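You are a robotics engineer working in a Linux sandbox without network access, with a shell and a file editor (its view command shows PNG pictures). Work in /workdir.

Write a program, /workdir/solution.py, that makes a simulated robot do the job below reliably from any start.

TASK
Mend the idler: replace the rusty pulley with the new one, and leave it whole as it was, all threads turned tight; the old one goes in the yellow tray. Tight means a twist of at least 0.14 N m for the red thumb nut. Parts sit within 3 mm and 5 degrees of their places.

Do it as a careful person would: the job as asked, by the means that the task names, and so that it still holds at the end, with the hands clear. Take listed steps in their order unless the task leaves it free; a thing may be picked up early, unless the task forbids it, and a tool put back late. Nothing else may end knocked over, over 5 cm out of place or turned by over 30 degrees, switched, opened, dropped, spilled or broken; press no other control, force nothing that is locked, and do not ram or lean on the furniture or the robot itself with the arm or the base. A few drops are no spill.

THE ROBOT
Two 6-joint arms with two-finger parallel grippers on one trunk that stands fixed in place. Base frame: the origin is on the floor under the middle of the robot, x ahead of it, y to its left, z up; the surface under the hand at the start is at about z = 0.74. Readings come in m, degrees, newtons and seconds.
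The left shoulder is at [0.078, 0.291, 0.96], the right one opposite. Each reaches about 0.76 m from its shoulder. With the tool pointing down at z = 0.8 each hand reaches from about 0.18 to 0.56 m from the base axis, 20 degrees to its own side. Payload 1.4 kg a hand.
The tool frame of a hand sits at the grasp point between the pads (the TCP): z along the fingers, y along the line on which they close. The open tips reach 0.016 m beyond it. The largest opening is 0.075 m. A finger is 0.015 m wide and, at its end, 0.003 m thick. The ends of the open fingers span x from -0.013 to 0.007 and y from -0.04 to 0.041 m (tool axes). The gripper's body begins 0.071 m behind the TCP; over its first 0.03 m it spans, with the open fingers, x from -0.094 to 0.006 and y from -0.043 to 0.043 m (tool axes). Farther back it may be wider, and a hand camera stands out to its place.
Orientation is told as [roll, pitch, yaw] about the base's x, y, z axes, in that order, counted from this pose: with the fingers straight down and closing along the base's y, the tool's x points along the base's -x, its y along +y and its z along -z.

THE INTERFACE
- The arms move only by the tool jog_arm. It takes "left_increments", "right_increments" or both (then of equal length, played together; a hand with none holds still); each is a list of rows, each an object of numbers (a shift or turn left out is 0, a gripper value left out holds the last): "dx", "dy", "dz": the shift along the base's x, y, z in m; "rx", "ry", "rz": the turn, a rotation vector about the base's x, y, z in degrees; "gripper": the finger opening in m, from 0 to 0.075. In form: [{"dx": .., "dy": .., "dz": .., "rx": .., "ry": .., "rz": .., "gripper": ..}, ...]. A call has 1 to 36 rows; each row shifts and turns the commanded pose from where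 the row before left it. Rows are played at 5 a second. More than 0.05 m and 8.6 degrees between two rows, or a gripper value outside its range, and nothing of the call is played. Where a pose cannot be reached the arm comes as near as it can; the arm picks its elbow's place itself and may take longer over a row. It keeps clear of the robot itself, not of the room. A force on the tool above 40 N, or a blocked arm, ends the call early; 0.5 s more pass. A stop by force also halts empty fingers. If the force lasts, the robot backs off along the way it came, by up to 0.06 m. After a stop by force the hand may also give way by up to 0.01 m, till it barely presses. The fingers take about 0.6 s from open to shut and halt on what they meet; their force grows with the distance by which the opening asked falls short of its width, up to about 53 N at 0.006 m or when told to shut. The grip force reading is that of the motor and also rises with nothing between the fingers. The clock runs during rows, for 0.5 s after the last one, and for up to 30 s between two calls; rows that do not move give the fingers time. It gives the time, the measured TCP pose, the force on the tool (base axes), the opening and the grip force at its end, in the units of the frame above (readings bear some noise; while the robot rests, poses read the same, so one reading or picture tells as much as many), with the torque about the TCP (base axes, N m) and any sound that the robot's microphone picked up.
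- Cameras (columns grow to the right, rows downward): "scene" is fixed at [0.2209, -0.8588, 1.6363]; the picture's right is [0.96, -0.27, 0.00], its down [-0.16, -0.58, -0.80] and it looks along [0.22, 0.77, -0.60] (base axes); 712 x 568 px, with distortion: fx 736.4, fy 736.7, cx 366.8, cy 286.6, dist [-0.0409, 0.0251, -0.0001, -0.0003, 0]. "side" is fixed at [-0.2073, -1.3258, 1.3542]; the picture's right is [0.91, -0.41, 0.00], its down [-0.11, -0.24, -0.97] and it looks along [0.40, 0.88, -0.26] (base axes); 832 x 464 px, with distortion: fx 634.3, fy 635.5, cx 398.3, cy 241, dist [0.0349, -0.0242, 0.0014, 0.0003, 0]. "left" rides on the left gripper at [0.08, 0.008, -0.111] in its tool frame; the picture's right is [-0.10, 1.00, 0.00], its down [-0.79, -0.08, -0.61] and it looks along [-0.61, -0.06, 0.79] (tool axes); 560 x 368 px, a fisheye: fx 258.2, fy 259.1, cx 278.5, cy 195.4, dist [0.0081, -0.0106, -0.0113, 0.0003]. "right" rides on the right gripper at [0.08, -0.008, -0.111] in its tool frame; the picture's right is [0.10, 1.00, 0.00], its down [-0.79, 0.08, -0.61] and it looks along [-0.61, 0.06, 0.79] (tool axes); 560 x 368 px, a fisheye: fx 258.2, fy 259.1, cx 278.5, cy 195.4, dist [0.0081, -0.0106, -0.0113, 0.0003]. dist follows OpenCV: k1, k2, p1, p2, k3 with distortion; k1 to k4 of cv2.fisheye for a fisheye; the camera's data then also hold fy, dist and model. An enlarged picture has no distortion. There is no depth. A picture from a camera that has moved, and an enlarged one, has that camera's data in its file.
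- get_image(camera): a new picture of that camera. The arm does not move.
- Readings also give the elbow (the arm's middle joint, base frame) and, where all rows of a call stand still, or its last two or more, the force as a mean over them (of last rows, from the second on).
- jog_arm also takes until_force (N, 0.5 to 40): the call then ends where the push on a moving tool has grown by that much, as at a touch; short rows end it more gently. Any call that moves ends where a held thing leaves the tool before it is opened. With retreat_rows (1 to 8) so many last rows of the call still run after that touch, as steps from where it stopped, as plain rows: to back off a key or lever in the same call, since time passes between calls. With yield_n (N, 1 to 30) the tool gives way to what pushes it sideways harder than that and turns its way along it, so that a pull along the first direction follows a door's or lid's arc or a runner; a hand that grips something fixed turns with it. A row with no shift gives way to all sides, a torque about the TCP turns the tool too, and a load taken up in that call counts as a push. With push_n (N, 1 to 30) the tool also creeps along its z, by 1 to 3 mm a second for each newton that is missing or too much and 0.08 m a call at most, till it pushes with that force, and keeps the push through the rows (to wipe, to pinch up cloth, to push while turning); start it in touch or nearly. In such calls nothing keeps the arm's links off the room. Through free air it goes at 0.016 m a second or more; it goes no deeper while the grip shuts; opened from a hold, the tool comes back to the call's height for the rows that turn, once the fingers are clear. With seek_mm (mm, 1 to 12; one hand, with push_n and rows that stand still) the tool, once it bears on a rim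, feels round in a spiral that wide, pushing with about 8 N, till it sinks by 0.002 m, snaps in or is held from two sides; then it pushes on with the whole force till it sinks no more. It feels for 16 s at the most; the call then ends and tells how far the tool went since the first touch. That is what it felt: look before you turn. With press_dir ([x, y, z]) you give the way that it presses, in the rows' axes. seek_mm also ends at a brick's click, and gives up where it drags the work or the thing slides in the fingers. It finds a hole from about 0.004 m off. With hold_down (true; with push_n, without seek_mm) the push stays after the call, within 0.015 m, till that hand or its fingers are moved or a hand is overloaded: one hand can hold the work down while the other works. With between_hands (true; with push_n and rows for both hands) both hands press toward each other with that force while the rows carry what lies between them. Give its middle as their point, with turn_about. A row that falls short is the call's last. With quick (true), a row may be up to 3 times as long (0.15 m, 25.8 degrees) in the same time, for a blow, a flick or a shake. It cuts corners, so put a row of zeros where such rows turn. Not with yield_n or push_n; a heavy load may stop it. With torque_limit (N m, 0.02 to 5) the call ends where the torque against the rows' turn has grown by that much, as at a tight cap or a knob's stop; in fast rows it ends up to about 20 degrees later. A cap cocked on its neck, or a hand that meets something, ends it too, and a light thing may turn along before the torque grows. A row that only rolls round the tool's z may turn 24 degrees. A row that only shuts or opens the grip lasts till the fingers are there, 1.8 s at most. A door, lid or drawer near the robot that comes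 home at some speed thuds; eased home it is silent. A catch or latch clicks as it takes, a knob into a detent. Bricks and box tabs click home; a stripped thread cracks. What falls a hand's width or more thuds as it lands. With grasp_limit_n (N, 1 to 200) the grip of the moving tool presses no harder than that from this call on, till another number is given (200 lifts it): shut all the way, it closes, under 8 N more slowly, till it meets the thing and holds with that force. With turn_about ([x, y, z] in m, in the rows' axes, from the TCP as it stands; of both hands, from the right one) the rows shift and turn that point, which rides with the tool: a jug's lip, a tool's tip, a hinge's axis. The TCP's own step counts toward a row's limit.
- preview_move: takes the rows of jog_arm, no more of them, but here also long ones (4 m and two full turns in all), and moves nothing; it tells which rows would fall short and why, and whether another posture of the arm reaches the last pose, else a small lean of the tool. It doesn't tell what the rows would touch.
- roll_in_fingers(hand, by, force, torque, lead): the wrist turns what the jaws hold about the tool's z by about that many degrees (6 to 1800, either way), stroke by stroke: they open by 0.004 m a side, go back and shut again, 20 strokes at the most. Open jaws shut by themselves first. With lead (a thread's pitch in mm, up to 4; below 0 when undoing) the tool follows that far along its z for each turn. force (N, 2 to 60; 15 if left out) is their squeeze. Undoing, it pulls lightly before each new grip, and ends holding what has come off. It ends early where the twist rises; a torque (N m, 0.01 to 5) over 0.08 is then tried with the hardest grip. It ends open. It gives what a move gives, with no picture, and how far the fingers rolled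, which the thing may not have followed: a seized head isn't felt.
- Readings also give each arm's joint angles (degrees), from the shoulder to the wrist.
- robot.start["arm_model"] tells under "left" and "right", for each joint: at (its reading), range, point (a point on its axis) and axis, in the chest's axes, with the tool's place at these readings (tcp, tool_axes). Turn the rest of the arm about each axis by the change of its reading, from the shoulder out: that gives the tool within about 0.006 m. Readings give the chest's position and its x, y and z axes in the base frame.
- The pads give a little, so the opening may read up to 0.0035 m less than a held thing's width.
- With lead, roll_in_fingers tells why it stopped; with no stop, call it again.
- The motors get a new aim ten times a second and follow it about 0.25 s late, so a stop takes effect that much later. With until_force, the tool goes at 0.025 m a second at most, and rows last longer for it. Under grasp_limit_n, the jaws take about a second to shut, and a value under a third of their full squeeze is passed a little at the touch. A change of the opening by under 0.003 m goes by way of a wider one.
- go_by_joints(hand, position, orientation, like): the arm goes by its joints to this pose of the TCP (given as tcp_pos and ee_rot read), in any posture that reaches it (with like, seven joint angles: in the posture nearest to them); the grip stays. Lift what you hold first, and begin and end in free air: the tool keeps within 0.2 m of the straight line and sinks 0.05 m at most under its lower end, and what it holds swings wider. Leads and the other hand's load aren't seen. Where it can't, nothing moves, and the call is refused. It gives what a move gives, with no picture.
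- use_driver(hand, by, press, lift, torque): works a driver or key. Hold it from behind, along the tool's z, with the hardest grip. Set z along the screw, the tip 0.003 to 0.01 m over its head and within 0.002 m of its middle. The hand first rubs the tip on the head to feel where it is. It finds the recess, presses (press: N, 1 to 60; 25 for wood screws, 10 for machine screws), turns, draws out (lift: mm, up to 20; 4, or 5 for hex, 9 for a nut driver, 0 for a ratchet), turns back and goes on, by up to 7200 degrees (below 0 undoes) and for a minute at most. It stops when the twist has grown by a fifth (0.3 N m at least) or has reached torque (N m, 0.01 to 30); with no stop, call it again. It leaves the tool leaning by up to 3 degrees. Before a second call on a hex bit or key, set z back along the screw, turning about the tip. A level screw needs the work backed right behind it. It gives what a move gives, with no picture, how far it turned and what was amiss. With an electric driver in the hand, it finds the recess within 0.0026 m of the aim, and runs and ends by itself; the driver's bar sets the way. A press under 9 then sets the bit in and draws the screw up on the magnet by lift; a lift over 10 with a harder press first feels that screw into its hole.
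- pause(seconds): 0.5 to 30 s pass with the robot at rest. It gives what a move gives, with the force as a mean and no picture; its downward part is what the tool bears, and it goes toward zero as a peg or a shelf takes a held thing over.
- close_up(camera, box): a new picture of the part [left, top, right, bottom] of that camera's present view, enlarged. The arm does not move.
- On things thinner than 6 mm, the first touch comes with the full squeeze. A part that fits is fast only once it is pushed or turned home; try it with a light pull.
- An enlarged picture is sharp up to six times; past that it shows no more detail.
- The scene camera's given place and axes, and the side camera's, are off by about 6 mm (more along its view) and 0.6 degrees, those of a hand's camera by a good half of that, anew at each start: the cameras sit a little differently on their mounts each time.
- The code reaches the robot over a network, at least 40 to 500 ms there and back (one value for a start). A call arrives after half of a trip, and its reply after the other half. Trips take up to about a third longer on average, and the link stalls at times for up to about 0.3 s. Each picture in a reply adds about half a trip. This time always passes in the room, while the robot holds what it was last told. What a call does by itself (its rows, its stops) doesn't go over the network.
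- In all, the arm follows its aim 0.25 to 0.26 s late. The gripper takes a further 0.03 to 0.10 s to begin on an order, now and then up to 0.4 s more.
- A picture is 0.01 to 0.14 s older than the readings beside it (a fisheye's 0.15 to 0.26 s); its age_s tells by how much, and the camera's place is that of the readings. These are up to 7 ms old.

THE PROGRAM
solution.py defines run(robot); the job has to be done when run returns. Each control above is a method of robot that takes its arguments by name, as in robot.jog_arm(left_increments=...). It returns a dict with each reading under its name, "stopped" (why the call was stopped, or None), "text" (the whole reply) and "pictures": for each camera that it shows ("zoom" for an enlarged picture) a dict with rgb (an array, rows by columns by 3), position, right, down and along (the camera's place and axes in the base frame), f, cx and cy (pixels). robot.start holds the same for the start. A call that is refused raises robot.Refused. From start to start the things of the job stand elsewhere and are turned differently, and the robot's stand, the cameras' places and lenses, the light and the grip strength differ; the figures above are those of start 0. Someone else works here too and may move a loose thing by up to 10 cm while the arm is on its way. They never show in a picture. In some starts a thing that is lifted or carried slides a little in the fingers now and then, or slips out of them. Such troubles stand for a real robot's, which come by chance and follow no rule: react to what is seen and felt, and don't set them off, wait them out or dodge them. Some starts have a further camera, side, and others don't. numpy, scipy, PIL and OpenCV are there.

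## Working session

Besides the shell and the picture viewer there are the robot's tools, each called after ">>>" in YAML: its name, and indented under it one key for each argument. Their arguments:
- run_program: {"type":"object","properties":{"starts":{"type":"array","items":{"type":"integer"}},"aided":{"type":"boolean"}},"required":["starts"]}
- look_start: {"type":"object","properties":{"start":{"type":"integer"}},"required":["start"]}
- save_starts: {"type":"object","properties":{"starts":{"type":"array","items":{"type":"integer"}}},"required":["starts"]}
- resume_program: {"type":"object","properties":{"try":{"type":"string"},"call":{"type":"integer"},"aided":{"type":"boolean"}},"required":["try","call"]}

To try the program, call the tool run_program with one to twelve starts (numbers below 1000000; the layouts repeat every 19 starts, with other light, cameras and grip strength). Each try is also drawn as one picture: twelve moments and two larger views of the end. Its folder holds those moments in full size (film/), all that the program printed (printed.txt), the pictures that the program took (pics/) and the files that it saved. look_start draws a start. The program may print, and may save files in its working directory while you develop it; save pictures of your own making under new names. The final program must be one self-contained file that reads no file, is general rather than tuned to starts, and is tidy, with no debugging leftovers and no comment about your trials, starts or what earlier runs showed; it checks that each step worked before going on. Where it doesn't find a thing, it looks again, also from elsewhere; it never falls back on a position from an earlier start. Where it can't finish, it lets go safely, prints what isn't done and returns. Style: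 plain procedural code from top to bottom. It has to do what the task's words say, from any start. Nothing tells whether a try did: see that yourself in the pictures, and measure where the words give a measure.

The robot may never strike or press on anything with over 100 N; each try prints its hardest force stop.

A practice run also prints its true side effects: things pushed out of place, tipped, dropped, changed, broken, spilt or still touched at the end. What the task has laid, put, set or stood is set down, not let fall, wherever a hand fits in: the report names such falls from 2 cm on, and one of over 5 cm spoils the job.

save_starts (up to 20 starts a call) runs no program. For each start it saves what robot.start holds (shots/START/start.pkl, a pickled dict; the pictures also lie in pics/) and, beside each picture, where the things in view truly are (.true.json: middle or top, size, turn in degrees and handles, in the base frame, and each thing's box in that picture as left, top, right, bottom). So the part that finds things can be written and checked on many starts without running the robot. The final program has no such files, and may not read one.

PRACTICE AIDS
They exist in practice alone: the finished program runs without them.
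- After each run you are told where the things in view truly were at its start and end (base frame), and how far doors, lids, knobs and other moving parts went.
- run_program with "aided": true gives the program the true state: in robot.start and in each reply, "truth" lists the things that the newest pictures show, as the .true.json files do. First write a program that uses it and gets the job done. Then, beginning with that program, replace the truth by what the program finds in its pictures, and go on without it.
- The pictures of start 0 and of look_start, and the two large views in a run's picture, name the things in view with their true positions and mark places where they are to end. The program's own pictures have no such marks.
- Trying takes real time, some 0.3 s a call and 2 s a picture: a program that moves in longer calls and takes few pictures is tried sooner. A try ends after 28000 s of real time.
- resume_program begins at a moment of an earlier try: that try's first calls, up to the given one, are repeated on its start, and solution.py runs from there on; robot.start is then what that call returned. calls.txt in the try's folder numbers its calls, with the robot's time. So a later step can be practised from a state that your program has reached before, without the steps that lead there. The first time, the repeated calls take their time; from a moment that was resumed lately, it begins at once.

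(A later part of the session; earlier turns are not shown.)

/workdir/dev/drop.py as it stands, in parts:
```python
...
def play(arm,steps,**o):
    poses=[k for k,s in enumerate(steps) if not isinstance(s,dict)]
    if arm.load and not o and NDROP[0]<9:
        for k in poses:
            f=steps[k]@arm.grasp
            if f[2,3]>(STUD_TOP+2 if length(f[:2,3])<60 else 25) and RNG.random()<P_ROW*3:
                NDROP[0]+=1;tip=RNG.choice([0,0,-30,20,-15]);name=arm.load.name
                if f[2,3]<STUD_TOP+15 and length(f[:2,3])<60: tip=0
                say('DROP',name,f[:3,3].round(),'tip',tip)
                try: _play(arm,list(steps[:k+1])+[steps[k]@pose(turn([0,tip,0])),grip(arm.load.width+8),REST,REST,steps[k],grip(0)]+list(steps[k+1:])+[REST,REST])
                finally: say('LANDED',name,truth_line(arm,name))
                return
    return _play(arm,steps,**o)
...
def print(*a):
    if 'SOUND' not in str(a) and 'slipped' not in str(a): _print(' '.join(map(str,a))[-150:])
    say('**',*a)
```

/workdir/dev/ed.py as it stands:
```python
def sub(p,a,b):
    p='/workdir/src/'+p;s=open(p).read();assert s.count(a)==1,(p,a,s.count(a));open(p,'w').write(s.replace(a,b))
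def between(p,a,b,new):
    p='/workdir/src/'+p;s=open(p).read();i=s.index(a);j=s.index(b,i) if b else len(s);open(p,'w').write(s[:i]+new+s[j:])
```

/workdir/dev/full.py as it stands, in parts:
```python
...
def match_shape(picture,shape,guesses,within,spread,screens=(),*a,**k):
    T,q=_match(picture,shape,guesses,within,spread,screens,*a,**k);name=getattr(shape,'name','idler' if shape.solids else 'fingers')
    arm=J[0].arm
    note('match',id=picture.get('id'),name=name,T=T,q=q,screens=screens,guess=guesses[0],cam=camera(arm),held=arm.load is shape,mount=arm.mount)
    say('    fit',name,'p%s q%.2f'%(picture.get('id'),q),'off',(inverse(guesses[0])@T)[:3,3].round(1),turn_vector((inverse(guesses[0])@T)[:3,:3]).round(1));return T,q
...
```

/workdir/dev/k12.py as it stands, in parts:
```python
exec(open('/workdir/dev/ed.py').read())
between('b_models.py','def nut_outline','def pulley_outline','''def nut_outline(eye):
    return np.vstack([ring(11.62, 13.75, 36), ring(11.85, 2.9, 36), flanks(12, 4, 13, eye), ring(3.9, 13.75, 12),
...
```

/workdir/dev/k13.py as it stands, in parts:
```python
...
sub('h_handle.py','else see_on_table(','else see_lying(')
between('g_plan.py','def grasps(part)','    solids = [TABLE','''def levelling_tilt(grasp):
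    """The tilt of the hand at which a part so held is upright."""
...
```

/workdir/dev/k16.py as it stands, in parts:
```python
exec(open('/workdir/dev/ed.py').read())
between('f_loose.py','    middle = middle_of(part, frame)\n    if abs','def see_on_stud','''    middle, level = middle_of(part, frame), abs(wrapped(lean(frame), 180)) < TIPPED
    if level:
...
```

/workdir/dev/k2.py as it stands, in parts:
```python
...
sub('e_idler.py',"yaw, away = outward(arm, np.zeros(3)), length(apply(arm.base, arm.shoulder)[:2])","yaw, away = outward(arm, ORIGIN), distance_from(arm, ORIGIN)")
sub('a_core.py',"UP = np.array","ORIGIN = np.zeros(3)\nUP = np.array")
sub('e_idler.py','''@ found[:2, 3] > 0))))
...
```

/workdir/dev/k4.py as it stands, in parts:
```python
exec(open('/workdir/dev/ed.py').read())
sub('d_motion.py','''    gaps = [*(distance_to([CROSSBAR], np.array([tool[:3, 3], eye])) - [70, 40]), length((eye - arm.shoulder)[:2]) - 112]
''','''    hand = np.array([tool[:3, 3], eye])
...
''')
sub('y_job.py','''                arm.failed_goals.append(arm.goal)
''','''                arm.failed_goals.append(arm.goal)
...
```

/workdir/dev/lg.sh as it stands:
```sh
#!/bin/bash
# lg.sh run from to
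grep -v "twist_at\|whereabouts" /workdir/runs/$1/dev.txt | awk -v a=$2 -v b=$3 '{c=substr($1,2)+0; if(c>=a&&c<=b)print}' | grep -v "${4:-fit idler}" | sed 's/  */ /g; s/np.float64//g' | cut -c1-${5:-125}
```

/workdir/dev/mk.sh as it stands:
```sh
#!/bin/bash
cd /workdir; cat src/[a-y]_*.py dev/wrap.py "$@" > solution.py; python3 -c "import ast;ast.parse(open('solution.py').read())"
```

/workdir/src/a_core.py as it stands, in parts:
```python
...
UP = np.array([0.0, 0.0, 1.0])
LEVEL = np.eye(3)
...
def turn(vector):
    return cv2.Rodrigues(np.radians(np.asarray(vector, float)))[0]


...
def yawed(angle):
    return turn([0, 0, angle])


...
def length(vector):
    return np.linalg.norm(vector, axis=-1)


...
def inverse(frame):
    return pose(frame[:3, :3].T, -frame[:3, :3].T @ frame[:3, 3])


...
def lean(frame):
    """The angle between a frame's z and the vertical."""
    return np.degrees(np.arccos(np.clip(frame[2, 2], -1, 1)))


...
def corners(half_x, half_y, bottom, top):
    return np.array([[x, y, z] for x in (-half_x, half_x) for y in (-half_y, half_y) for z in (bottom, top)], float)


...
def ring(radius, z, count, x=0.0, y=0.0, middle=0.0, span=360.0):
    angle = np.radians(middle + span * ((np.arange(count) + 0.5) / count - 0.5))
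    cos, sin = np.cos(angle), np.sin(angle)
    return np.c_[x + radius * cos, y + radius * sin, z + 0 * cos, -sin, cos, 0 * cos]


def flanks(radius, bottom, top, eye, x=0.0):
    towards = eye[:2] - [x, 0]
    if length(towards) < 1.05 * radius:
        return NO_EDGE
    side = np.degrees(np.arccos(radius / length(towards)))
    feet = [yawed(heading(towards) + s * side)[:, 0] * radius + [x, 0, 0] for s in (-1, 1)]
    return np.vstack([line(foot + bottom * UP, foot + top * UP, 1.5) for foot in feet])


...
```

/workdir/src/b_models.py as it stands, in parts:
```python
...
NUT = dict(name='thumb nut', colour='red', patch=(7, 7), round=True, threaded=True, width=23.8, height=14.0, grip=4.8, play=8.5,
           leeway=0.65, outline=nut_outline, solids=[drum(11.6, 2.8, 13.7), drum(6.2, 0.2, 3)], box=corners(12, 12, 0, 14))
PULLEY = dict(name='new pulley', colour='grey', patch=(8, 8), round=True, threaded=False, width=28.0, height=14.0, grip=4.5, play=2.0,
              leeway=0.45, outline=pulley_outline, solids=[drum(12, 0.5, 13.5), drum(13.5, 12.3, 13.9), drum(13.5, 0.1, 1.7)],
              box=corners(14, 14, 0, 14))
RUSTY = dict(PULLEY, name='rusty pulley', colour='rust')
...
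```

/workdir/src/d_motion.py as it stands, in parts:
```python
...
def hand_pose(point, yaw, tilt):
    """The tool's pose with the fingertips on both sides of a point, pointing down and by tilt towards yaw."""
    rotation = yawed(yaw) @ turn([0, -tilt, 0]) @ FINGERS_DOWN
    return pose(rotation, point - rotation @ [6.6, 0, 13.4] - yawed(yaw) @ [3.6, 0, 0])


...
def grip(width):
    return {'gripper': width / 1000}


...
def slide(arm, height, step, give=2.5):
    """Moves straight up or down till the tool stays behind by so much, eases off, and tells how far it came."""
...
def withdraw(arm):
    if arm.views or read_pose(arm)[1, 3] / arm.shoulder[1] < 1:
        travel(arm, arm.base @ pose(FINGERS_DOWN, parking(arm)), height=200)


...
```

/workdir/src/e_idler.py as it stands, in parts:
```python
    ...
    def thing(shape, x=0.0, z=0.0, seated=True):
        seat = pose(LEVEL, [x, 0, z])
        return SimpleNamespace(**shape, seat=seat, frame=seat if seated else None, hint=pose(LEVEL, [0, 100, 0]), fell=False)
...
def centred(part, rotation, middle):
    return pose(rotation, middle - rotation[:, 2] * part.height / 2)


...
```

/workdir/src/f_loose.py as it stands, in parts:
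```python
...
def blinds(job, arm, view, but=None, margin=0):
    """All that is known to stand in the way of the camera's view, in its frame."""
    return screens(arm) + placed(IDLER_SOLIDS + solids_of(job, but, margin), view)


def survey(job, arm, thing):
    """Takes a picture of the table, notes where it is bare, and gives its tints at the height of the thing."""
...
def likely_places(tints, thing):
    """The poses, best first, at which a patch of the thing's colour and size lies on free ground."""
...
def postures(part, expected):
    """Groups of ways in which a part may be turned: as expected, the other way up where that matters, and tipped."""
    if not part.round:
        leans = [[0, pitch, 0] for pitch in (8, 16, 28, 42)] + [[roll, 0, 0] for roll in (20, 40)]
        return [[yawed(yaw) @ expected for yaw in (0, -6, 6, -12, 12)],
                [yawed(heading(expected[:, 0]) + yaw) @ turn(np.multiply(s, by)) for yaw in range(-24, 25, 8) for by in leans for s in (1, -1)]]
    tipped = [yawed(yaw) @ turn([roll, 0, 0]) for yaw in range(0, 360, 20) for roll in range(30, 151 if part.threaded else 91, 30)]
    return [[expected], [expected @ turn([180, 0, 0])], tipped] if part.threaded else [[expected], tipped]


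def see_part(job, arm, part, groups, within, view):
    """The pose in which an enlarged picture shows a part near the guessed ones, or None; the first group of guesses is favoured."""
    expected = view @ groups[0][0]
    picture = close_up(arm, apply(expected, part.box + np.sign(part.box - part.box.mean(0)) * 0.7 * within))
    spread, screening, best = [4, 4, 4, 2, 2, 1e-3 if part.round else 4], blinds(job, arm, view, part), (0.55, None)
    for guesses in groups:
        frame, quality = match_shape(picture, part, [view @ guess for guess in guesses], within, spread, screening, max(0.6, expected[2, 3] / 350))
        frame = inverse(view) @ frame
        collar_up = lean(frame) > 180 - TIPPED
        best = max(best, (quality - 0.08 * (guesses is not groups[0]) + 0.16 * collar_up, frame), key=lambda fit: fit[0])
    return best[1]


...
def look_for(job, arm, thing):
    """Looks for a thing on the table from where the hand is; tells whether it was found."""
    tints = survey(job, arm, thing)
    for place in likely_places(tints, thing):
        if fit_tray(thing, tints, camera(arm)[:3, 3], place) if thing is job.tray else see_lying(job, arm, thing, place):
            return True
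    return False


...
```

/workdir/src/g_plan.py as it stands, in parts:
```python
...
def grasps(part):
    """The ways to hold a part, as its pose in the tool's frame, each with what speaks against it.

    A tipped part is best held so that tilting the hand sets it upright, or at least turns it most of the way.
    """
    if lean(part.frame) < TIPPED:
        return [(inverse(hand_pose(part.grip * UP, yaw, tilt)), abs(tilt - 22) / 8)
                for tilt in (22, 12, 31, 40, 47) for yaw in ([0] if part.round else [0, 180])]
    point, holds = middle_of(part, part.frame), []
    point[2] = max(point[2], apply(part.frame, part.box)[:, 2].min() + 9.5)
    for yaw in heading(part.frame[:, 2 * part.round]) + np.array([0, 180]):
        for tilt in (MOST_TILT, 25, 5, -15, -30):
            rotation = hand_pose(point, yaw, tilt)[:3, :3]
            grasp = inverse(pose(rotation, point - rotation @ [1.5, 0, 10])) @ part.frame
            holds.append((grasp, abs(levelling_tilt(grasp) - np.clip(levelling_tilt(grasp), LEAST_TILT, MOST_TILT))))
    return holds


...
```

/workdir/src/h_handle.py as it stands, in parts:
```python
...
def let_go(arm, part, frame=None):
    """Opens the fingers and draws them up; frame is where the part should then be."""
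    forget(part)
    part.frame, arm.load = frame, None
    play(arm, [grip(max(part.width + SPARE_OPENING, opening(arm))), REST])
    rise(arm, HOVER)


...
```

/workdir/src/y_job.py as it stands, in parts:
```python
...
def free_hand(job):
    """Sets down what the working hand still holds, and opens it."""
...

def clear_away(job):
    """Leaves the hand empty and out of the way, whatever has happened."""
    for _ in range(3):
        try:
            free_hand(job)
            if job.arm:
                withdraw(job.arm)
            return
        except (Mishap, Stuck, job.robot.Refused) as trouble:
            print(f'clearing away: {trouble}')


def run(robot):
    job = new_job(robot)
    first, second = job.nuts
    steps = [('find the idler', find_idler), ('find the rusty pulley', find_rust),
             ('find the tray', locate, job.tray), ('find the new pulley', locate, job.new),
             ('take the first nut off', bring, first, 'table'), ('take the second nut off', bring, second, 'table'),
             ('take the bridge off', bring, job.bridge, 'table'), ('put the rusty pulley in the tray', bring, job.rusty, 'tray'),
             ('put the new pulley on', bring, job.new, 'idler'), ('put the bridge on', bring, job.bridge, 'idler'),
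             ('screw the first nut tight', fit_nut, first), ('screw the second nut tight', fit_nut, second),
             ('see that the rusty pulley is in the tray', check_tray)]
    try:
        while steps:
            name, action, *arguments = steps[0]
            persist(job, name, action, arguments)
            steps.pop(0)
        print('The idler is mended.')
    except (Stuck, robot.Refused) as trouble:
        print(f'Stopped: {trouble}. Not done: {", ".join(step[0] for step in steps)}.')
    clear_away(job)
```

```bash
cd /workdir; dev/lg.sh 021_start60 360 412 "fit idler\|choose_spot" | head -60
cat > dev/tq.py <<'E'
exec(open('/workdir/dev/new.py').read())
S={'thumb nut':NUT,'new pulley':PULLEY,'rusty pulley':RUSTY}
cases=pickle.load(open('/workdir/dev/tp.pkl','rb'))
cases=[c for i,c in enumerate(cases) if c[0]!='start61' or i%3==0]
def test(label,rot,depths,spread,fin,grain=1.0):
    out=[];t=time.time()
    for run,e,p,tilt,m in cases:
        part=SimpleNamespace(**S[e['name']]);view=inverse(e['cam']);eye=e['cam'][:3,3]
        g=[view@centred(part,r,m+d*(m-eye)/length(m-eye)) for r in rot(part) for d in depths]
        T,q=match_shape(p,part,g,20,[4,4,4,spread,spread,1e-3],e['screens'],grain*max(0.6,e['guess'][2,3]/350),fin)
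        out.append((q,lean(e['cam']@T)))
    ok=[q>0.63 and abs(l-90)<10 for q,l in out]
    print(label,sum(ok),len(ok),'%.1fs'%((time.time()-t)/len(ok)),' '.join('%d'%(100*q) if o else '(%d/%d)'%(100*q,l) for (q,l),o in zip(out,ok)),flush=True)
old=lambda part:[yawed(yaw) @ turn([roll, 0, 0]) for yaw in range(0, 360, 20) for roll in range(30, 151 if part.threaded else 91, 30)]
side=lambda s:lambda part:[yawed(yaw) @ turn([90, 0, 0]) for yaw in range(0, 360, s)]
if __name__=='__main__':
    test('old',old,(0,-7,7),2,4)
    test('old s8 f10',old,(0,-7,7),8,10)
    test('side10',side(10),(0,-7,7),2,4)
    test('side10 s5 f8',side(10),(0,-7,7),5,8)
    test('side6 s3 f8',side(6),(0,-7,7),3,8)
E
python3 dev/tq.py
```

```text
c360 t592 > locate thumb nut
c363 t594 fit thumb nut p93 q0.15 off [-0.4 3.4 -1.1] [-0.6 -0.2 0. ]
c363 t594 see_part thumb nut = None
c365 t597 likely_places thumb nut = <[ 15. 126. 0.] y0 l0.0>
c366 t597 fit thumb nut p95 q0.79 off [ 4.6 -2.6 -7.4] [-0.1 -0.2 -0. ]
c366 t597 fit thumb nut p95 q0.78 off [5.1 2.7 5.5] [ 0.4 -1.6 -0. ]
c366 t597 fit thumb nut p95 q0.54 off [ 0.5 -2.3 5.6] [ 2.3 -57.3 -103.7]
c366 t597 see_part thumb nut = <[ 20.1 123.3 8.5] y0 l178.3>
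c366 t597 plan thumb nut idler = right <[-1.6 0. 6.8] y90 l44.0> table
c366 t597 > pick_up right thumb nut
c368 t602 fit thumb nut p96 q0.65 off [2.3 3.1 0.9] [ 0.6 -0.8 0. ]
c368 t602 fit thumb nut p96 q0.72 off [ 3.1 -3.8 -4. ] [-0.2 0.1 -0. ]
c368 t602 fit thumb nut p96 q0.39 off [ 9.9 -6.9 11. ] [ 52.3 -125.7 -34.1]
c368 t602 see_part thumb nut = <[ 18.4 121.5 13.1] y0 l179.0>
c372 t609 > set_down right table
c375 t614 fit thumb nut p98 q0.86 off [0.3 1. 0.1] [ 2.5 -3.3 -0. ]
c385 t628 slide (-25, 2.5) {} came -12.7 z 17.2 F [ 2.1 5.3 -0.4] w 22.6
c388 t631 fit thumb nut p99 q0.73 off [ 1.4 4.5 -2. ] [ 6.1 -7.8 -0. ]
c388 t631 fit thumb nut p99 q0.40 off [ 0.3 -3.7 0.8] [1.2 1.8 0. ]
c388 t631 fit thumb nut p99 q0.64 off [9.6 0.8 4.8] [ 52.6 -57.8 -33.9]
c388 t631 see_part thumb nut = <[-64.2 89.2 13.6] y115 l90.4>
c388 t631 plan thumb nut idler = right <[-3.6 0. 14.8] y53 l133.6> table
c388 t631 > pick_up right thumb nut
c390 t637 fit thumb nut p100 q0.82 off [ 5.9 5.7 -0. ] [ 1.3 -1.1 0. ]
c390 t637 fit thumb nut p100 q0.46 off [ 6. -5.6 -1.9] [ 0.4 -1. 0. ]
c390 t637 fit thumb nut p100 q0.78 off [ 6.5 -1.5 -1.4] [ 52.6 -57.7 -33.9]
c390 t637 see_part thumb nut = <[-63.9 89. 8.8] y117 l88.7>
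c390 t637 ** screw the second nut tight: it is not where it should be
c390 t637 > locate thumb nut
c392 t643 likely_places thumb nut = <[-72. 87. -0.] y180 l0.0>
c393 t643 fit thumb nut p102 q0.33 off [-4.7 -2.7 -7.6] [-1.1 0.6 0. ]
c393 t643 fit thumb nut p102 q0.39 off [ 0.8 -3.4 4.2] [-0.6 0.8 0. ]
c393 t643 fit thumb nut p102 q0.54 off [-4.6 -5.9 8.9] [ 33. 105.1 65.7]
c393 t643 see_part thumb nut = None
c395 t646 likely_places thumb nut = <[-72. 84. -0.] y180 l0.0>
c396 t646 fit thumb nut p104 q0.25 off [-3.5 -6.3 -1.8] [-0.3 -1.6 0. ]
c396 t646 fit thumb nut p104 q0.31 off [-2.6 4.9 7.3] [-1.7 -0.2 -0. ]
c396 t646 fit thumb nut p104 q0.76 off [7.5 3.6 7.1] [ 53.2 -58.6 -33.9]
c396 t646 see_part thumb nut = <[-64.5 87. 8.8] y-65 l90.0>
c396 t646 plan thumb nut idler = right <[-3.5 0. 14.9] y-90 l134.0> table
c396 t646 > pick_up right thumb nut
c398 t652 fit thumb nut p105 q0.85 off [ 0.8 -2.7 -0.5] [-0.8 0.1 0. ]
c398 t652 fit thumb nut p105 q0.47 off [ 0.6 2.6 -2. ] [ 1. 1.2 -0. ]
c398 t652 fit thumb nut p105 q0.85 off [7.1 0.8 3.4] [ 52.5 -58.2 -34.2]
c398 t652 see_part thumb nut = <[-64.5 88.4 9.3] y-65 l89.2>
c402 t659 > set_down right table
c405 t663 fit thumb nut p107 q0.96 off [ 0.9 -2. -5.3] [-4.4 0.5 -0. ]
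c408 t671 fit thumb nut p109 q0.95 off [-0.1 0. -0.2] [-3.8 0.3 -0.1]
c411 t679 fit thumb nut p111 q0.93 off [0. 0. 0.1] [-4. -0.2 -0. ]
c411 t679 DROP thumb nut [-128. 79. 114.] tip 0
c412 t688 ** [call 412 t688] SOUND thud
old 18 29 0.7s 71 89 91 94 64 77 (53/85) 75 85 68 78 (59/84) 84 83 (62/59) 77 (61/59) (51/60) (50/59) 79 (47/59) (43/29) (52/30) (72/26) 88 93 (44/28) 85 91
old s8 f10 25 29 0.7s 70 93 91 94 67 80 (55/83) 71 85 69 85 (61/83) 84 86 81 82 (65/31) 82 81 83 80 91 92 93 91 93 (50/27) 85 90
side10 27 29 0.3s 77 92 (59/89) 94 65 81 (53/85) 74 85 68 82 83 85 90 82 82 81 82 83 83 76 91 92 93 91 93 80 85 91
side10 s5 f8 28 29 0.4s 76 92 70 94 68 81 (56/83) 73 85 69 83 83 85 87 82 82 82 81 82 83 80 91 92 93 91 93 86 85 91
side6 s3 f8 29 29 0.5s 77 93 77 95 67 82 85 74 85 69 85 85 84 90 82 82 82 82 82 83 82 92 93 93 91 93 86 86 91
```

```bash
cd /workdir; cat > /tmp/e1.py <<'E'
exec(open('/workdir/dev/ed.py').read())
sub('a_core.py','''def flanks(''','''def rims(radius, height):
    return np.vstack([ring(radius, z, 12)[:, :3] for z in (0, height)])


def flanks(''')
sub('b_models.py','box=corners(12, 12, 0, 14))','box=rims(12, 14))')
sub('b_models.py','box=corners(14, 14, 0, 14))','box=rims(14, 14))')
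sub('d_motion.py',"return {'gripper': width / 1000}","return {'gripper': min(width, 75) / 1000}")
sub('f_loose.py','''    tipped = [yawed(yaw) @ turn([roll, 0, 0]) for yaw in range(0, 360, 20) for roll in range(30, 151 if part.threaded else 91, 30)]
    return [[expected], [expected @ turn([180, 0, 0])], tipped] if part.threaded else [[expected], tipped]
''','''    sideways = [yawed(yaw) @ turn([90, 0, 0]) for yaw in range(0, 360 if part.threaded else 180, 6)]
    propped = [yawed(yaw) @ turn([roll, 0, 0]) for yaw in range(0, 360, 20) for roll in (30, 60, 120, 150)[:2 + 2 * part.threaded]]
    return [[expected], *[[expected @ turn([180, 0, 0])]] * part.threaded, sideways, propped]
''')
sub('f_loose.py','''    spread, screening, best = [4, 4, 4, 2, 2, 1e-3 if part.round else 4], blinds(job, arm, view, part), (0.55, None)
    for guesses in groups:
        frame, quality = match_shape(picture, part, [view @ guess for guess in guesses], within, spread, screening, max(0.6, expected[2, 3] / 350))
''','''    spread, grain = [4, 4, 4, 2, 2, 1e-3 if part.round else 4], max(0.6, expected[2, 3] / 350)
    screening, best = blinds(job, arm, view, part), (0.55, None)
    for guesses in groups:
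        finalists = 4 if guesses is groups[0] else 8
        frame, quality = match_shape(picture, part, [view @ guess for guess in guesses], within, spread, screening, grain, finalists)
''')
sub('f_loose.py','''    tints = survey(job, arm, thing)
    for place in likely_places(tints, thing):
        if fit_tray''','''    tints = survey(job, arm, thing)
    twins = [other.frame for other in job.things if other is not thing and other.colour == thing.colour and other.frame is not None]
    for place in likely_places(tints, thing):
        if any(length((place - twin)[:3, 3]) < 20 for twin in twins):
            continue
        if fit_tray''')
sub('g_plan.py','''        return [(inverse(hand_pose(part.grip * UP, yaw, tilt)), abs(tilt - 22) / 8)
                for tilt in (22, 12, 31, 40, 47) for yaw''','''        return [(inverse(hand_pose(part.grip * UP, yaw, tilt)), abs(tilt - 22) / 8 + 20 * (tilt < 10))
                for tilt in (22, 12, 31, 40, 47, 0, -8) for yaw''')
between('y_job.py','def clear_away','def run(','''def clear_away(job):
    """Leaves the hand empty and out of the way; a part for which no spot is found is lowered where it is."""
    arm = job.arm
    for attempt in range(5):
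        try:
            if attempt > 2 and arm.load:
                slide(arm, -250, 4)
                let_go(arm, arm.load)
            free_hand(job)
            return withdraw(arm) if arm else None
        except (Mishap, job.robot.Refused) as trouble:
            print(f'clear away: {trouble}')


''')
E
python3 /tmp/e1.py; sed -n '/^def postures/,/^def see_lying/p' src/f_loose.py
cat > /tmp/t.py <<'E'
exec(open('/workdir/dev/new.py').read())
part=SimpleNamespace(**NUT);print([len(g) for g in postures(part,LEVEL)],[len(g) for g in postures(SimpleNamespace(**PULLEY),LEVEL)])
E
python3 /tmp/t.py
```

```text
def postures(part, expected):
    """Groups of ways in which a part may be turned: as expected, the other way up where that matters, and tipped."""
    if not part.round:
        leans = [[0, pitch, 0] for pitch in (8, 16, 28, 42)] + [[roll, 0, 0] for roll in (20, 40)]
        return [[yawed(yaw) @ expected for yaw in (0, -6, 6, -12, 12)],
                [yawed(heading(expected[:, 0]) + yaw) @ turn(np.multiply(s, by)) for yaw in range(-24, 25, 8) for by in leans for s in (1, -1)]]
    sideways = [yawed(yaw) @ turn([90, 0, 0]) for yaw in range(0, 360 if part.threaded else 180, 6)]
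    propped = [yawed(yaw) @ turn([roll, 0, 0]) for yaw in range(0, 360, 20) for roll in (30, 60, 120, 150)[:2 + 2 * part.threaded]]
    return [[expected], *[[expected @ turn([180, 0, 0])]] * part.threaded, sideways, propped]


def see_part(job, arm, part, groups, within, view):
    """The pose in which an enlarged picture shows a part near the guessed ones, or None; the first group of guesses is favoured."""
    expected = view @ groups[0][0]
    picture = close_up(arm, apply(expected, part.box + np.sign(part.box - part.box.mean(0)) * 0.7 * within))
    spread, grain = [4, 4, 4, 2, 2, 1e-3 if part.round else 4], max(0.6, expected[2, 3] / 350)
    screening, best = blinds(job, arm, view, part), (0.55, None)
    for guesses in groups:
        finalists = 4 if guesses is groups[0] else 8
        frame, quality = match_shape(picture, part, [view @ guess for guess in guesses], within, spread, screening, grain, finalists)
        frame = inverse(view) @ frame
        collar_up = lean(frame) > 180 - TIPPED
        best = max(best, (quality - 0.08 * (guesses is not groups[0]) + 0.16 * collar_up, frame), key=lambda fit: fit[0])
    return best[1]


def see_lying(job, arm, part, guess):
[1, 1, 60, 72] [1, 30, 36]
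```

```bash
cd /workdir; grep -n "def rims" -A2 src/a_core.py; grep -n "twins" src/f_loose.py; grep -n "0, -8" src/g_plan.py; sed -n '/^def clear_away/,$p' src/y_job.py; ls runs | tail -3
```

```text
140:def rims(radius, height):
141-    return np.vstack([ring(radius, z, 12)[:, :3] for z in (0, height)])
142-
119:    twins = [other.frame for other in job.things if other is not thing and other.colour == thing.colour and other.frame is not None]
121:        if any(length((place - twin)[:3, 3]) < 20 for twin in twins):
20:                for tilt in (22, 12, 31, 40, 47, 0, -8) for yaw in ([0] if part.round else [0, 180])]
def clear_away(job):
    """Leaves the hand empty and out of the way; a part for which no spot is found is lowered where it is."""
    arm = job.arm
    for attempt in range(5):
        try:
            if attempt > 2 and arm.load:
                slide(arm, -250, 4)
                let_go(arm, arm.load)
            free_hand(job)
            return withdraw(arm) if arm else None
        except (Mishap, job.robot.Refused) as trouble:
            print(f'clear away: {trouble}')


def run(robot):
    job = new_job(robot)
    first, second = job.nuts
    steps = [('find the idler', find_idler), ('find the rusty pulley', find_rust),
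             ('find the tray', locate, job.tray), ('find the new pulley', locate, job.new),
             ('take the first nut off', bring, first, 'table'), ('take the second nut off', bring, second, 'table'),
             ('take the bridge off', bring, job.bridge, 'table'), ('put the rusty pulley in the tray', bring, job.rusty, 'tray'),
             ('put the new pulley on', bring, job.new, 'idler'), ('put the bridge on', bring, job.bridge, 'idler'),
             ('screw the first nut tight', fit_nut, first), ('screw the second nut tight', fit_nut, second),
             ('see that the rusty pulley is in the tray', check_tray)]
    try:
        while steps:
            name, action, *arguments = steps[0]
            persist(job, name, action, arguments)
            steps.pop(0)
        print('The idler is mended.')
    except (Stuck, robot.Refused) as trouble:
        print(f'Stopped: {trouble}. Not done: {", ".join(step[0] for step in steps)}.')
    clear_away(job)
021_start63
021_start68
021_start69
```

```bash
cd /workdir; cat > /tmp/e2.py <<'E'
exec(open('/workdir/dev/ed.py').read())
between('f_loose.py','    sideways = [','def see_part','''    sideways = [yawed(yaw) @ turn([90, 0, 0]) for yaw in range(0, 360, 6)]
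    propped = [yawed(yaw) @ turn([roll, 0, 0]) for roll in (30, 60, 120, 150) for yaw in range(0, 360, 20)]
    if part.threaded:
        return [[expected], [expected @ turn([180, 0, 0])], sideways, propped]
    return [[expected], sideways[:len(sideways) // 2], propped[:len(propped) // 2]]


''')
E
python3 /tmp/e2.py; sed -i 's/NDROP\[0\]<9/NDROP[0]<4/' dev/drop.py; dev/mk.sh dev/full.py dev/drop.py; python3 /tmp/t.py
```

```text
[1, 1, 60, 72] [1, 30, 36]
```

>>> run_program:
  starts: [63,60,68,61,66,67,70,71]
  aided: true

```text
start 63: the program ran to its end; ended at 445 s after 232 calls; force stops 0; side effects: none; picture: runs/022_start63/film.png
truly, at the start (base frame, m): pulley middle [0.368, 0.113, 0.747], turned 29.0 degrees; brass spacer middle [0.478, 0.08, 0.793], turned -90.0 degrees; pulley middle [0.478, 0.02, 0.793], turned -90.0 degrees; brass spacer middle [0.478, 0.02, 0.807], turned -90.0 degrees; idler bridge middle [0.478, 0.05, 0.819], turned -90.0 degrees; red thumb nut middle [0.478, 0.08, 0.83], turned -90.0 degrees; red thumb nut middle [0.478, 0.02, 0.83], turned -90.0 degrees; rusty pulley middle [0.478, 0.08, 0.807], turned -90.0 degrees; yellow tray top [0.438, 0.25, 0.744], turned -90.0 degrees; yellow tray middle [0.438, 0.25, 0.752], turned -90.0 degrees
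truly, at the end (base frame, m): pulley middle [0.368, 0.113, 0.747], turned 29.0 degrees; brass spacer middle [0.478, 0.08, 0.793], turned -90.0 degrees; pulley middle [0.478, 0.02, 0.793], turned -90.0 degrees; brass spacer middle [0.478, 0.02, 0.807], turned -90.0 degrees; idler bridge middle [0.478, 0.05, 0.818], turned -90.0 degrees; red thumb nut middle [0.392, 0.053, 0.747], turned 75.0 degrees; red thumb nut middle [0.476, 0.05, 0.83], turned -128.0 degrees; rusty pulley middle [0.478, 0.08, 0.807], turned -90.0 degrees; yellow tray top [0.438, 0.25, 0.744], turned -90.0 degrees; yellow tray middle [0.438, 0.25, 0.752], turned -90.0 degrees
n the tray, put the new pulley on, put the bridge on, screw the first nut tight, screw the second nut tight, see that the rusty pulley is in the tray.
cpu 32 s, pics 63

start 60: the program ran to its end; ended at 865 s after 532 calls; force stops 0; side effects: none; picture: runs/022_start60/film.png
truly, at the start (base frame, m): pulley middle [0.362, -0.103, 0.747], turned -129.0 degrees; brass spacer middle [0.478, 0.08, 0.793], turned -90.0 degrees; pulley middle [0.478, 0.02, 0.793], turned -90.0 degrees; brass spacer middle [0.478, 0.02, 0.807], turned -90.0 degrees; idler bridge middle [0.478, 0.05, 0.819], turned -90.0 degrees; red thumb nut middle [0.478, 0.08, 0.83], turned -90.0 degrees; red thumb nut middle [0.478, 0.02, 0.83], turned -90.0 degrees; rusty pulley middle [0.478, 0.08, 0.807], turned -90.0 degrees; yellow tray top [0.438, 0.25, 0.744], turned -90.0 degrees; yellow tray middle [0.438, 0.25, 0.752], turned -90.0 degrees; leaflet middle [0.704, 0.047, 0.873], turned -103.0 degrees
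truly, at the end (base frame, m): pulley middle [0.478, 0.079, 0.807], turned -117.0 degrees; brass spacer middle [0.478, 0.08, 0.793], turned -90.0 degrees; pulley middle [0.478, 0.02, 0.793], turned -90.0 degrees; brass spacer middle [0.479, 0.02, 0.807], turned -90.0 degrees; idler bridge middle [0.478, 0.05, 0.819], turned -90.0 degrees; red thumb nut middle [0.478, 0.08, 0.837], turned -100.0 degrees; red thumb nut middle [0.587, 0.023, 0.752], turned 136.0 degrees; rusty pulley middle [0.451, 0.252, 0.751], turned -97.0 degrees; yellow tray top [0.438, 0.25, 0.744], turned -90.0 degrees; yellow tray middle [0.439, 0.25, 0.752], turned -90.0 degrees
put the rusty pulley in the tray: it is not where it should be
screw the second nut tight: no hand gets at it
screw the second nut tight: no hand gets at it
screw the second nut tight: no hand gets at it
screw the second nut tight: no hand gets at it
screw the second nut tight: no hand gets at it
screw the second nut tight: no hand gets at it
screw the second nut tight: no hand gets at it
Stopped: the step failed again and again. Not done: screw the second nut tight, see that the rusty pulley is in the tray.
cpu 90 s, pics 178

start 68: the program ran to its end; ended at 489 s after 242 calls; force stops 0; side effects: none; picture: runs/022_start68/film.png
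truly, at the start (base frame, m): pulley middle [0.509, -0.203, 0.747], turned 2.0 degrees; brass spacer middle [0.478, -0.02, 0.793], turned -90.0 degrees; pulley middle [0.478, -0.08, 0.793], turned -90.0 degrees; brass spacer middle [0.478, -0.08, 0.807], turned -90.0 degrees; idler bridge middle [0.478, -0.05, 0.819], turned -90.0 degrees; red thumb nut middle [0.478, -0.02, 0.83], turned -90.0 degrees; red thumb nut middle [0.478, -0.08, 0.83], turned -90.0 degrees; rusty pulley middle [0.478, -0.02, 0.807], turned -90.0 degrees; yellow tray top [0.359, -0.059, 0.744], turned 93.0 degrees; yellow tray middle [0.359, -0.059, 0.752], turned 93.0 degrees
truly, at the end (base frame, m): pulley middle [0.509, -0.203, 0.747], turned 2.0 degrees; brass spacer middle [0.478, -0.02, 0.793], turned -90.0 degrees; pulley middle [0.478, -0.08, 0.793], turned -90.0 degrees; brass spacer middle [0.478, -0.08, 0.807], turned -90.0 degrees; idler bridge middle [0.478, -0.05, 0.819], turned -90.0 degrees; red thumb nut middle [0.398, 0.047, 0.747], turned -73.0 degrees; red thumb nut middle [0.398, -0.019, 0.747], turned 80.0 degrees; rusty pulley middle [0.478, -0.02, 0.807], turned -90.0 degrees; yellow tray top [0.336, -0.066, 0.744], turned 108.0 degrees; yellow tray middle [0.336, -0.066, 0.752], turned 108.0 degrees
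take the second nut off: the fingers did not close on it
take the second nut off: something is in the way of the fingers
take the second nut off: it is not where it should be
take the second nut off: it is not where it should be
take the second nut off: something is in the way of the fingers
take the second nut off: it is not where it should be
take the second nut off: the fingers did not close on it
n the tray, put the new pulley on, put the bridge on, screw the first nut tight, screw the second nut tight, see that the rusty pulley is in the tray.
cpu 46 s, pics 69

start 61: the program ran to its end; ended at 569 s after 279 calls; force stops 0; side effects: none; picture: runs/022_start61/film.png
truly, at the start (base frame, m): pulley middle [0.388, -0.273, 0.747], turned 52.0 degrees; brass spacer middle [0.478, -0.07, 0.793], turned -90.0 degrees; pulley middle [0.478, -0.13, 0.793], turned -90.0 degrees; brass spacer middle [0.478, -0.13, 0.807], turned -90.0 degrees; idler bridge middle [0.478, -0.1, 0.819], turned -90.0 degrees; red thumb nut middle [0.478, -0.07, 0.83], turned -90.0 degrees; red thumb nut middle [0.478, -0.13, 0.83], turned -90.0 degrees; rusty pulley middle [0.478, -0.07, 0.807], turned -90.0 degrees; yellow tray top [0.438, 0.1, 0.744], turned -90.0 degrees; yellow tray middle [0.438, 0.1, 0.752], turned -90.0 degrees
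truly, at the end (base frame, m): pulley middle [0.478, -0.07, 0.807], turned 96.0 degrees; brass spacer middle [0.478, -0.07, 0.793], turned -90.0 degrees; pulley middle [0.478, -0.13, 0.793], turned -90.0 degrees; brass spacer middle [0.478, -0.13, 0.807], turned -90.0 degrees; idler bridge middle [0.478, -0.1, 0.819], turned -90.0 degrees; red thumb nut middle [0.478, -0.07, 0.837], turned -37.0 degrees; red thumb nut middle [0.478, -0.13, 0.837], turned -31.0 degrees; rusty pulley middle [0.441, 0.102, 0.751], turned -90.0 degrees; yellow tray top [0.439, 0.1, 0.744], turned -90.0 degrees; yellow tray middle [0.439, 0.1, 0.752], turned -90.0 degrees
The idler is mended.
cpu 35 s, pics 67

start 66: the program ran to its end; ended at 781 s after 436 calls; force stops 0; side effects: none; picture: runs/022_start66/film.png
truly, at the start (base frame, m): pulley middle [0.607, 0.07, 0.747], turned -104.0 degrees; brass spacer middle [0.478, 0.08, 0.793], turned -90.0 degrees; pulley middle [0.478, 0.02, 0.793], turned -90.0 degrees; brass spacer middle [0.478, 0.02, 0.807], turned -90.0 degrees; idler bridge middle [0.478, 0.05, 0.819], turned -90.0 degrees; red thumb nut middle [0.478, 0.08, 0.83], turned -90.0 degrees; red thumb nut middle [0.478, 0.02, 0.83], turned -90.0 degrees; rusty pulley middle [0.478, 0.08, 0.807], turned -90.0 degrees; yellow tray top [0.438, 0.25, 0.744], turned -90.0 degrees; yellow tray middle [0.438, 0.25, 0.752], turned -90.0 degrees
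truly, at the end (base frame, m): pulley middle [0.478, 0.079, 0.807], turned -103.0 degrees; brass spacer middle [0.478, 0.08, 0.793], turned -90.0 degrees; pulley middle [0.478, 0.02, 0.793], turned -90.0 degrees; brass spacer middle [0.478, 0.02, 0.807], turned -90.0 degrees; idler bridge middle [0.478, 0.05, 0.819], turned -90.0 degrees; red thumb nut middle [0.478, 0.08, 0.837], turned -138.0 degrees; red thumb nut middle [0.478, 0.02, 0.837], turned -96.0 degrees; rusty pulley middle [0.432, 0.261, 0.751], turned -54.0 degrees; yellow tray top [0.443, 0.261, 0.744], turned -90.0 degrees; yellow tray middle [0.443, 0.261, 0.752], turned -90.0 degrees
take the second nut off: it is not where it should be
put the new pulley on: no hand gets at it
The idler is mended.
cpu 67 s, pics 113

start 67: the program ran to its end; ended at 869 s after 482 calls; force stops 0; side effects: none; picture: runs/022_start67/film.png
truly, at the start (base frame, m): pulley middle [0.336, -0.003, 0.747], turned -154.0 degrees; brass spacer middle [0.478, 0.03, 0.793], turned -90.0 degrees; pulley middle [0.478, -0.03, 0.793], turned -90.0 degrees; brass spacer middle [0.478, -0.03, 0.807], turned -90.0 degrees; idler bridge middle [0.478, 0.0, 0.819], turned -90.0 degrees; red thumb nut middle [0.478, 0.03, 0.83], turned -90.0 degrees; red thumb nut middle [0.478, -0.03, 0.83], turned -90.0 degrees; rusty pulley middle [0.478, 0.03, 0.807], turned -90.0 degrees; yellow tray top [0.438, 0.2, 0.744], turned -90.0 degrees; yellow tray middle [0.438, 0.2, 0.752], turned -90.0 degrees; leaflet middle [0.716, 0.033, 0.873], turned -101.0 degrees
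truly, at the end (base frame, m): pulley middle [0.478, 0.029, 0.807], turned -154.0 degrees; brass spacer middle [0.478, 0.03, 0.793], turned -90.0 degrees; pulley middle [0.478, -0.03, 0.793], turned -90.0 degrees; brass spacer middle [0.478, -0.03, 0.807], turned -90.0 degrees; idler bridge middle [0.478, -0.001, 0.819], turned -90.0 degrees; red thumb nut middle [0.478, 0.03, 0.837], turned 57.0 degrees; red thumb nut middle [0.478, -0.03, 0.837], turned -111.0 degrees; rusty pulley middle [0.427, 0.2, 0.751], turned -70.0 degrees; yellow tray top [0.439, 0.2, 0.744], turned -90.0 degrees; yellow tray middle [0.439, 0.2, 0.752], turned -90.0 degrees
screw the first nut tight: the hand does not fit there
screw the first nut tight: it is not where it should be
The idler is mended.
cpu 75 s, pics 130

start 70: the program ran to its end; ended at 687 s after 328 calls; force stops 0; side effects: none; picture: runs/022_start70/film.png
truly, at the start (base frame, m): pulley middle [0.468, -0.19, 0.747], turned -95.0 degrees; brass spacer middle [0.478, 0.03, 0.793], turned -90.0 degrees; pulley middle [0.478, -0.03, 0.793], turned -90.0 degrees; brass spacer middle [0.478, -0.03, 0.807], turned -90.0 degrees; idler bridge middle [0.478, 0.0, 0.819], turned -90.0 degrees; red thumb nut middle [0.478, 0.03, 0.83], turned -90.0 degrees; red thumb nut middle [0.478, -0.03, 0.83], turned -90.0 degrees; rusty pulley middle [0.478, 0.03, 0.807], turned -90.0 degrees; yellow tray top [0.438, 0.2, 0.744], turned -90.0 degrees; yellow tray middle [0.438, 0.2, 0.752], turned -90.0 degrees; leaflet middle [0.681, 0.023, 0.873], turned -89.0 degrees
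truly, at the end (base frame, m): pulley middle [0.478, 0.03, 0.807], turned -71.0 degrees; brass spacer middle [0.478, 0.03, 0.793], turned -90.0 degrees; pulley middle [0.478, -0.03, 0.793], turned -90.0 degrees; brass spacer middle [0.478, -0.03, 0.807], turned -90.0 degrees; idler bridge middle [0.478, 0.0, 0.819], turned -90.0 degrees; red thumb nut middle [0.478, 0.03, 0.837], turned -39.0 degrees; red thumb nut middle [0.478, -0.03, 0.837], turned -50.0 degrees; rusty pulley middle [0.443, 0.207, 0.751], turned -75.0 degrees; yellow tray top [0.438, 0.2, 0.744], turned -90.0 degrees; yellow tray middle [0.438, 0.2, 0.752], turned -90.0 degrees
The idler is mended.
cpu 41 s, pics 84

start 71: the program ran to its end; ended at 851 s after 418 calls; force stops 3, the hardest at 47 N; side effects: none; picture: runs/022_start71/film.png
truly, at the start (base frame, m): pulley middle [0.474, 0.305, 0.747], turned -103.0 degrees; brass spacer middle [0.387, 0.288, 0.793], turned -45.0 degrees; pulley middle [0.43, 0.246, 0.793], turned -45.0 degrees; brass spacer middle [0.43, 0.246, 0.807], turned -45.0 degrees; idler bridge middle [0.409, 0.267, 0.819], turned -45.0 degrees; red thumb nut middle [0.387, 0.288, 0.83], turned -45.0 degrees; red thumb nut middle [0.43, 0.246, 0.83], turned -45.0 degrees; rusty pulley middle [0.387, 0.289, 0.807], turned -45.0 degrees; yellow tray top [0.239, 0.38, 0.744], turned -45.0 degrees; yellow tray middle [0.239, 0.38, 0.752], turned -45.0 degrees; leaflet middle [0.518, 0.54, 0.873], turned -35.0 degrees
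truly, at the end (base frame, m): pulley middle [0.388, 0.289, 0.807], turned -84.0 degrees; brass spacer middle [0.388, 0.289, 0.793], turned -45.0 degrees; pulley middle [0.43, 0.246, 0.793], turned -45.0 degrees; brass spacer middle [0.43, 0.246, 0.807], turned -45.0 degrees; idler bridge middle [0.408, 0.267, 0.819], turned -45.0 degrees; red thumb nut middle [0.387, 0.288, 0.837], turned -65.0 degrees; red thumb nut middle [0.43, 0.246, 0.837], turned -64.0 degrees; rusty pulley middle [0.244, 0.382, 0.751], turned 33.0 degrees; yellow tray top [0.239, 0.384, 0.744], turned -45.0 degrees; yellow tray middle [0.239, 0.384, 0.752], turned -45.0 degrees; leaflet middle [0.518, 0.54, 0.873], turned -35.0 degrees
  [call 199 t443] STOP stopped in row 2 (left hand): the force on the tool passed its limit at 47 N (the readings
 row 2 (left hand): the force on the tool passed its limit at 47 N (the readings are from after the stop); the commanded pose is now the measured one)
  [call 222]  as far as the arm can: row 12 (row 12: the arm would meet the robot's body; short by 0.001 m and 5.0 degrees)
put the rusty pulley in the tray: the arm did not get there (out of reach)
  [call 246 t540] STOP stopped in row 2 (left hand): the force on the tool passed its limit at 44 N (the readings
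 row 2 (left hand): the force on the tool passed its limit at 44 N (the readings are from after the stop); the commanded pose is now the measured one)
  [call 275 t598] STOP stopped in row 2 (left hand): the force on the tool passed its limit at 43 N (the readings
 row 2 (left hand): the force on the tool passed its limit at 43 N (the readings are from after the stop); the commanded pose is now the measured one)
put the new pulley on: no hand gets at it
The idler is mended.
cpu 68 s, pics 103
```

```bash
cd /workdir; for r in 60 63 66 67 68 70 71; do echo == $r; grep  "DROP\|LANDED\|\*\*" runs/022_start$r/dev.txt | grep -v "SOUND" | cut -c1-130 | uniq | head -16; done
```

```text
== 60
c185 t352 DROP rusty pulley [ 30.   0. 127.] tip 20
c188 t357 LANDED rusty pulley [(57.0, 101.0, 14.0, 90)]
c188 t357 ** put the rusty pulley in the tray: it slipped out of the fingers
c212 t392 ** put the rusty pulley in the tray: it is not where it should be
c334 t558 DROP thumb nut [-31.  -4. 107.] tip 0
c337 t562 LANDED thumb nut [(-24.0, -95.0, 11.0, 90), (32.0, 15.0, 96.0, 0)]
c337 t562 ** screw the second nut tight: it slipped out of the fingers
c362 t596 ** screw the second nut tight: no hand gets at it
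c383 t628 ** screw the second nut tight: no hand gets at it
c390 t637 ** screw the second nut tight: no hand gets at it
c423 t688 ** screw the second nut tight: no hand gets at it
c459 t744 ** screw the second nut tight: no hand gets at it
c498 t805 ** screw the second nut tight: no hand gets at it
c531 t859 ** screw the second nut tight: no hand gets at it
c531 t859 ** Stopped: the step failed again and again. Not done: screw the second nut tight, see that the rusty pulley is in the t
c532 t865 ** cpu 90 s, pics 178
== 63
c72 t150 DROP thumb nut [ 3. 84. 39.] tip 0
c75 t154 LANDED thumb nut [(-30.0, 1.0, 89.0, 0), (26.0, 52.0, 6.0, 180)]
c75 t154 ** take the first nut off: it slipped out of the fingers
c167 t350 DROP thumb nut [-30.   0. 110.] tip 0
c170 t354 LANDED thumb nut [(0.0, 4.0, 88.0, 180), (3.0, 88.0, 5.0, 0)]
c170 t354 ** take the second nut off: it slipped out of the fingers
c231 t441 ** Stopped: the thumb nut is not found. Not done: take the second nut off, take the bridge off, put the rusty pulley in 
c232 t445 ** cpu 32 s, pics 63
== 66
c134 t301 DROP thumb nut [-75.  90.  50.] tip -15
c137 t305 LANDED thumb nut [(-93.0, 79.0, 10.0, 90), (71.0, 90.0, 5.0, 0)]
c137 t305 ** take the second nut off: it slipped out of the fingers
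c188 t401 DROP thumb nut [-44.  98.  58.] tip 20
c191 t405 LANDED thumb nut [(-90.0, 106.0, 5.0, 180), (71.0, 90.0, 5.0, 0)]
c191 t405 ** take the second nut off: it slipped out of the fingers
c237 t484 ** take the second nut off: it is not where it should be
c285 t562 DROP rusty pulley [203.  30.  33.] tip -30
c288 t568 LANDED rusty pulley [(194.0, 24.0, 11.0, 0)]
c288 t568 ** put the rusty pulley in the tray: it slipped out of the fingers
c312 t605 ** put the new pulley on: no hand gets at it
c435 t777 ** The idler is mended.
c436 t781 ** cpu 67 s, pics 113
== 67
c127 t291 DROP thumb nut [-30.   0. 110.] tip 0
c130 t294 LANDED thumb nut [(-337.0, 130.0, 7.0, 180), (78.0, 92.0, 7.0, 0)]
c130 t294 ** take the second nut off: it slipped out of the fingers
c225 t457 DROP rusty pulley [30. -0. 99.] tip 0
c228 t460 LANDED rusty pulley [(33.0, 2.0, 66.0, 0)]
c228 t460 ** put the rusty pulley in the tray: it slipped out of the fingers
c250 t491 DROP rusty pulley [208.  34.  89.] tip 0
c253 t497 LANDED rusty pulley [(210.0, 38.0, 10.0, 0)]
c253 t497 ** put the rusty pulley in the tray: it slipped out of the fingers
c370 t679 DROP thumb nut [ 62.  59. 117.] tip 0
c373 t684 LANDED thumb nut [(-74.0, 91.0, 5.0, 0), (43.0, 50.0, 5.0, 180)]
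c373 t684 ** screw the first nut tight: it slipped out of the fingers
c401 t740 ** screw the first nut tight: the hand does not fit there
c423 t779 ** screw the first nut tight: it is not where it should be
c481 t864 ** The idler is mended.
c482 t869 ** cpu 75 s, pics 130
== 68
c126 t278 DROP thumb nut [-30.   0.  97.] tip 0
c129 t282 LANDED thumb nut [(-32.0, -5.0, 96.0, 0), (95.0, 74.0, 6.0, 0)]
c131 t285 DROP thumb nut [-30.   0. 127.] tip -30
c134 t293 LANDED thumb nut [(47.0, 67.0, 6.0, 180), (95.0, 74.0, 6.0, 0)]
c134 t293 ** take the second nut off: it slipped out of the fingers
c162 t341 ** take the second nut off: the fingers did not close on it
c178 t368 ** take the second nut off: something is in the way of the fingers
c182 t376 ** take the second nut off: it is not where it should be
c199 t406 ** take the second nut off: it is not where it should be
c217 t438 ** take the second nut off: something is in the way of the fingers
c219 t441 ** take the second nut off: it is not where it should be
c241 t482 ** take the second nut off: the fingers did not close on it
c241 t482 ** Stopped: the step failed again and again. Not done: take the second nut off, take the bridge off, put the rusty pulle
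c242 t489 ** cpu 46 s, pics 69
== 70
c248 t543 DROP bridge [ 2. -2. 97.] tip 0
c251 t549 LANDED bridge [(3.0, -5.0, 78.0, 0)]
c251 t549 ** put the bridge on: it slipped out of the fingers
c327 t682 ** The idler is mended.
c328 t687 ** cpu 41 s, pics 84
== 71
c199 t443 **   [call 199 t443] STOP stopped in row 2 (left hand): the force on the tool passed its limit at 47 N (the readings
c199 t443 ** put the rusty pulley in the tray: the arm did not get there (stopped in row 2 (left hand): the force on the tool pass
c222 t490 **   [call 222]  as far as the arm can: row 12 (row 12: the arm would meet the robot's body; short by 0.001 m and 5.0 de
c222 t490 ** put the rusty pulley in the tray: the arm did not get there (out of reach)
c222 t490 DROP rusty pulley [ 12.  84. 117.] tip 0
c225 t496 LANDED rusty pulley [(8.0, 101.0, 6.0, 0)]
c225 t496 ** put the rusty pulley in the tray: it slipped out of the fingers
c246 t540 **   [call 246 t540] STOP stopped in row 2 (left hand): the force on the tool passed its limit at 44 N (the readings
c246 t540 ** put the rusty pulley in the tray: the arm did not get there (stopped in row 2 (left hand): the force on the tool pass
c275 t598 **   [call 275 t598] STOP stopped in row 2 (left hand): the force on the tool passed its limit at 43 N (the readings
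c275 t598 ** put the rusty pulley in the tray: the arm did not get there (stopped in row 2 (left hand): the force on the tool pass
c307 t660 ** put the new pulley on: no hand gets at it
c326 t701 DROP new pulley [ 31.  -2. 101.] tip 0
c329 t707 LANDED new pulley [(-26.0, 6.0, 52.0, 0), (34.0, 5.0, 66.0, 0)]
c329 t707 ** put the new pulley on: it slipped out of the fingers
c417 t846 ** The idler is mended.
```

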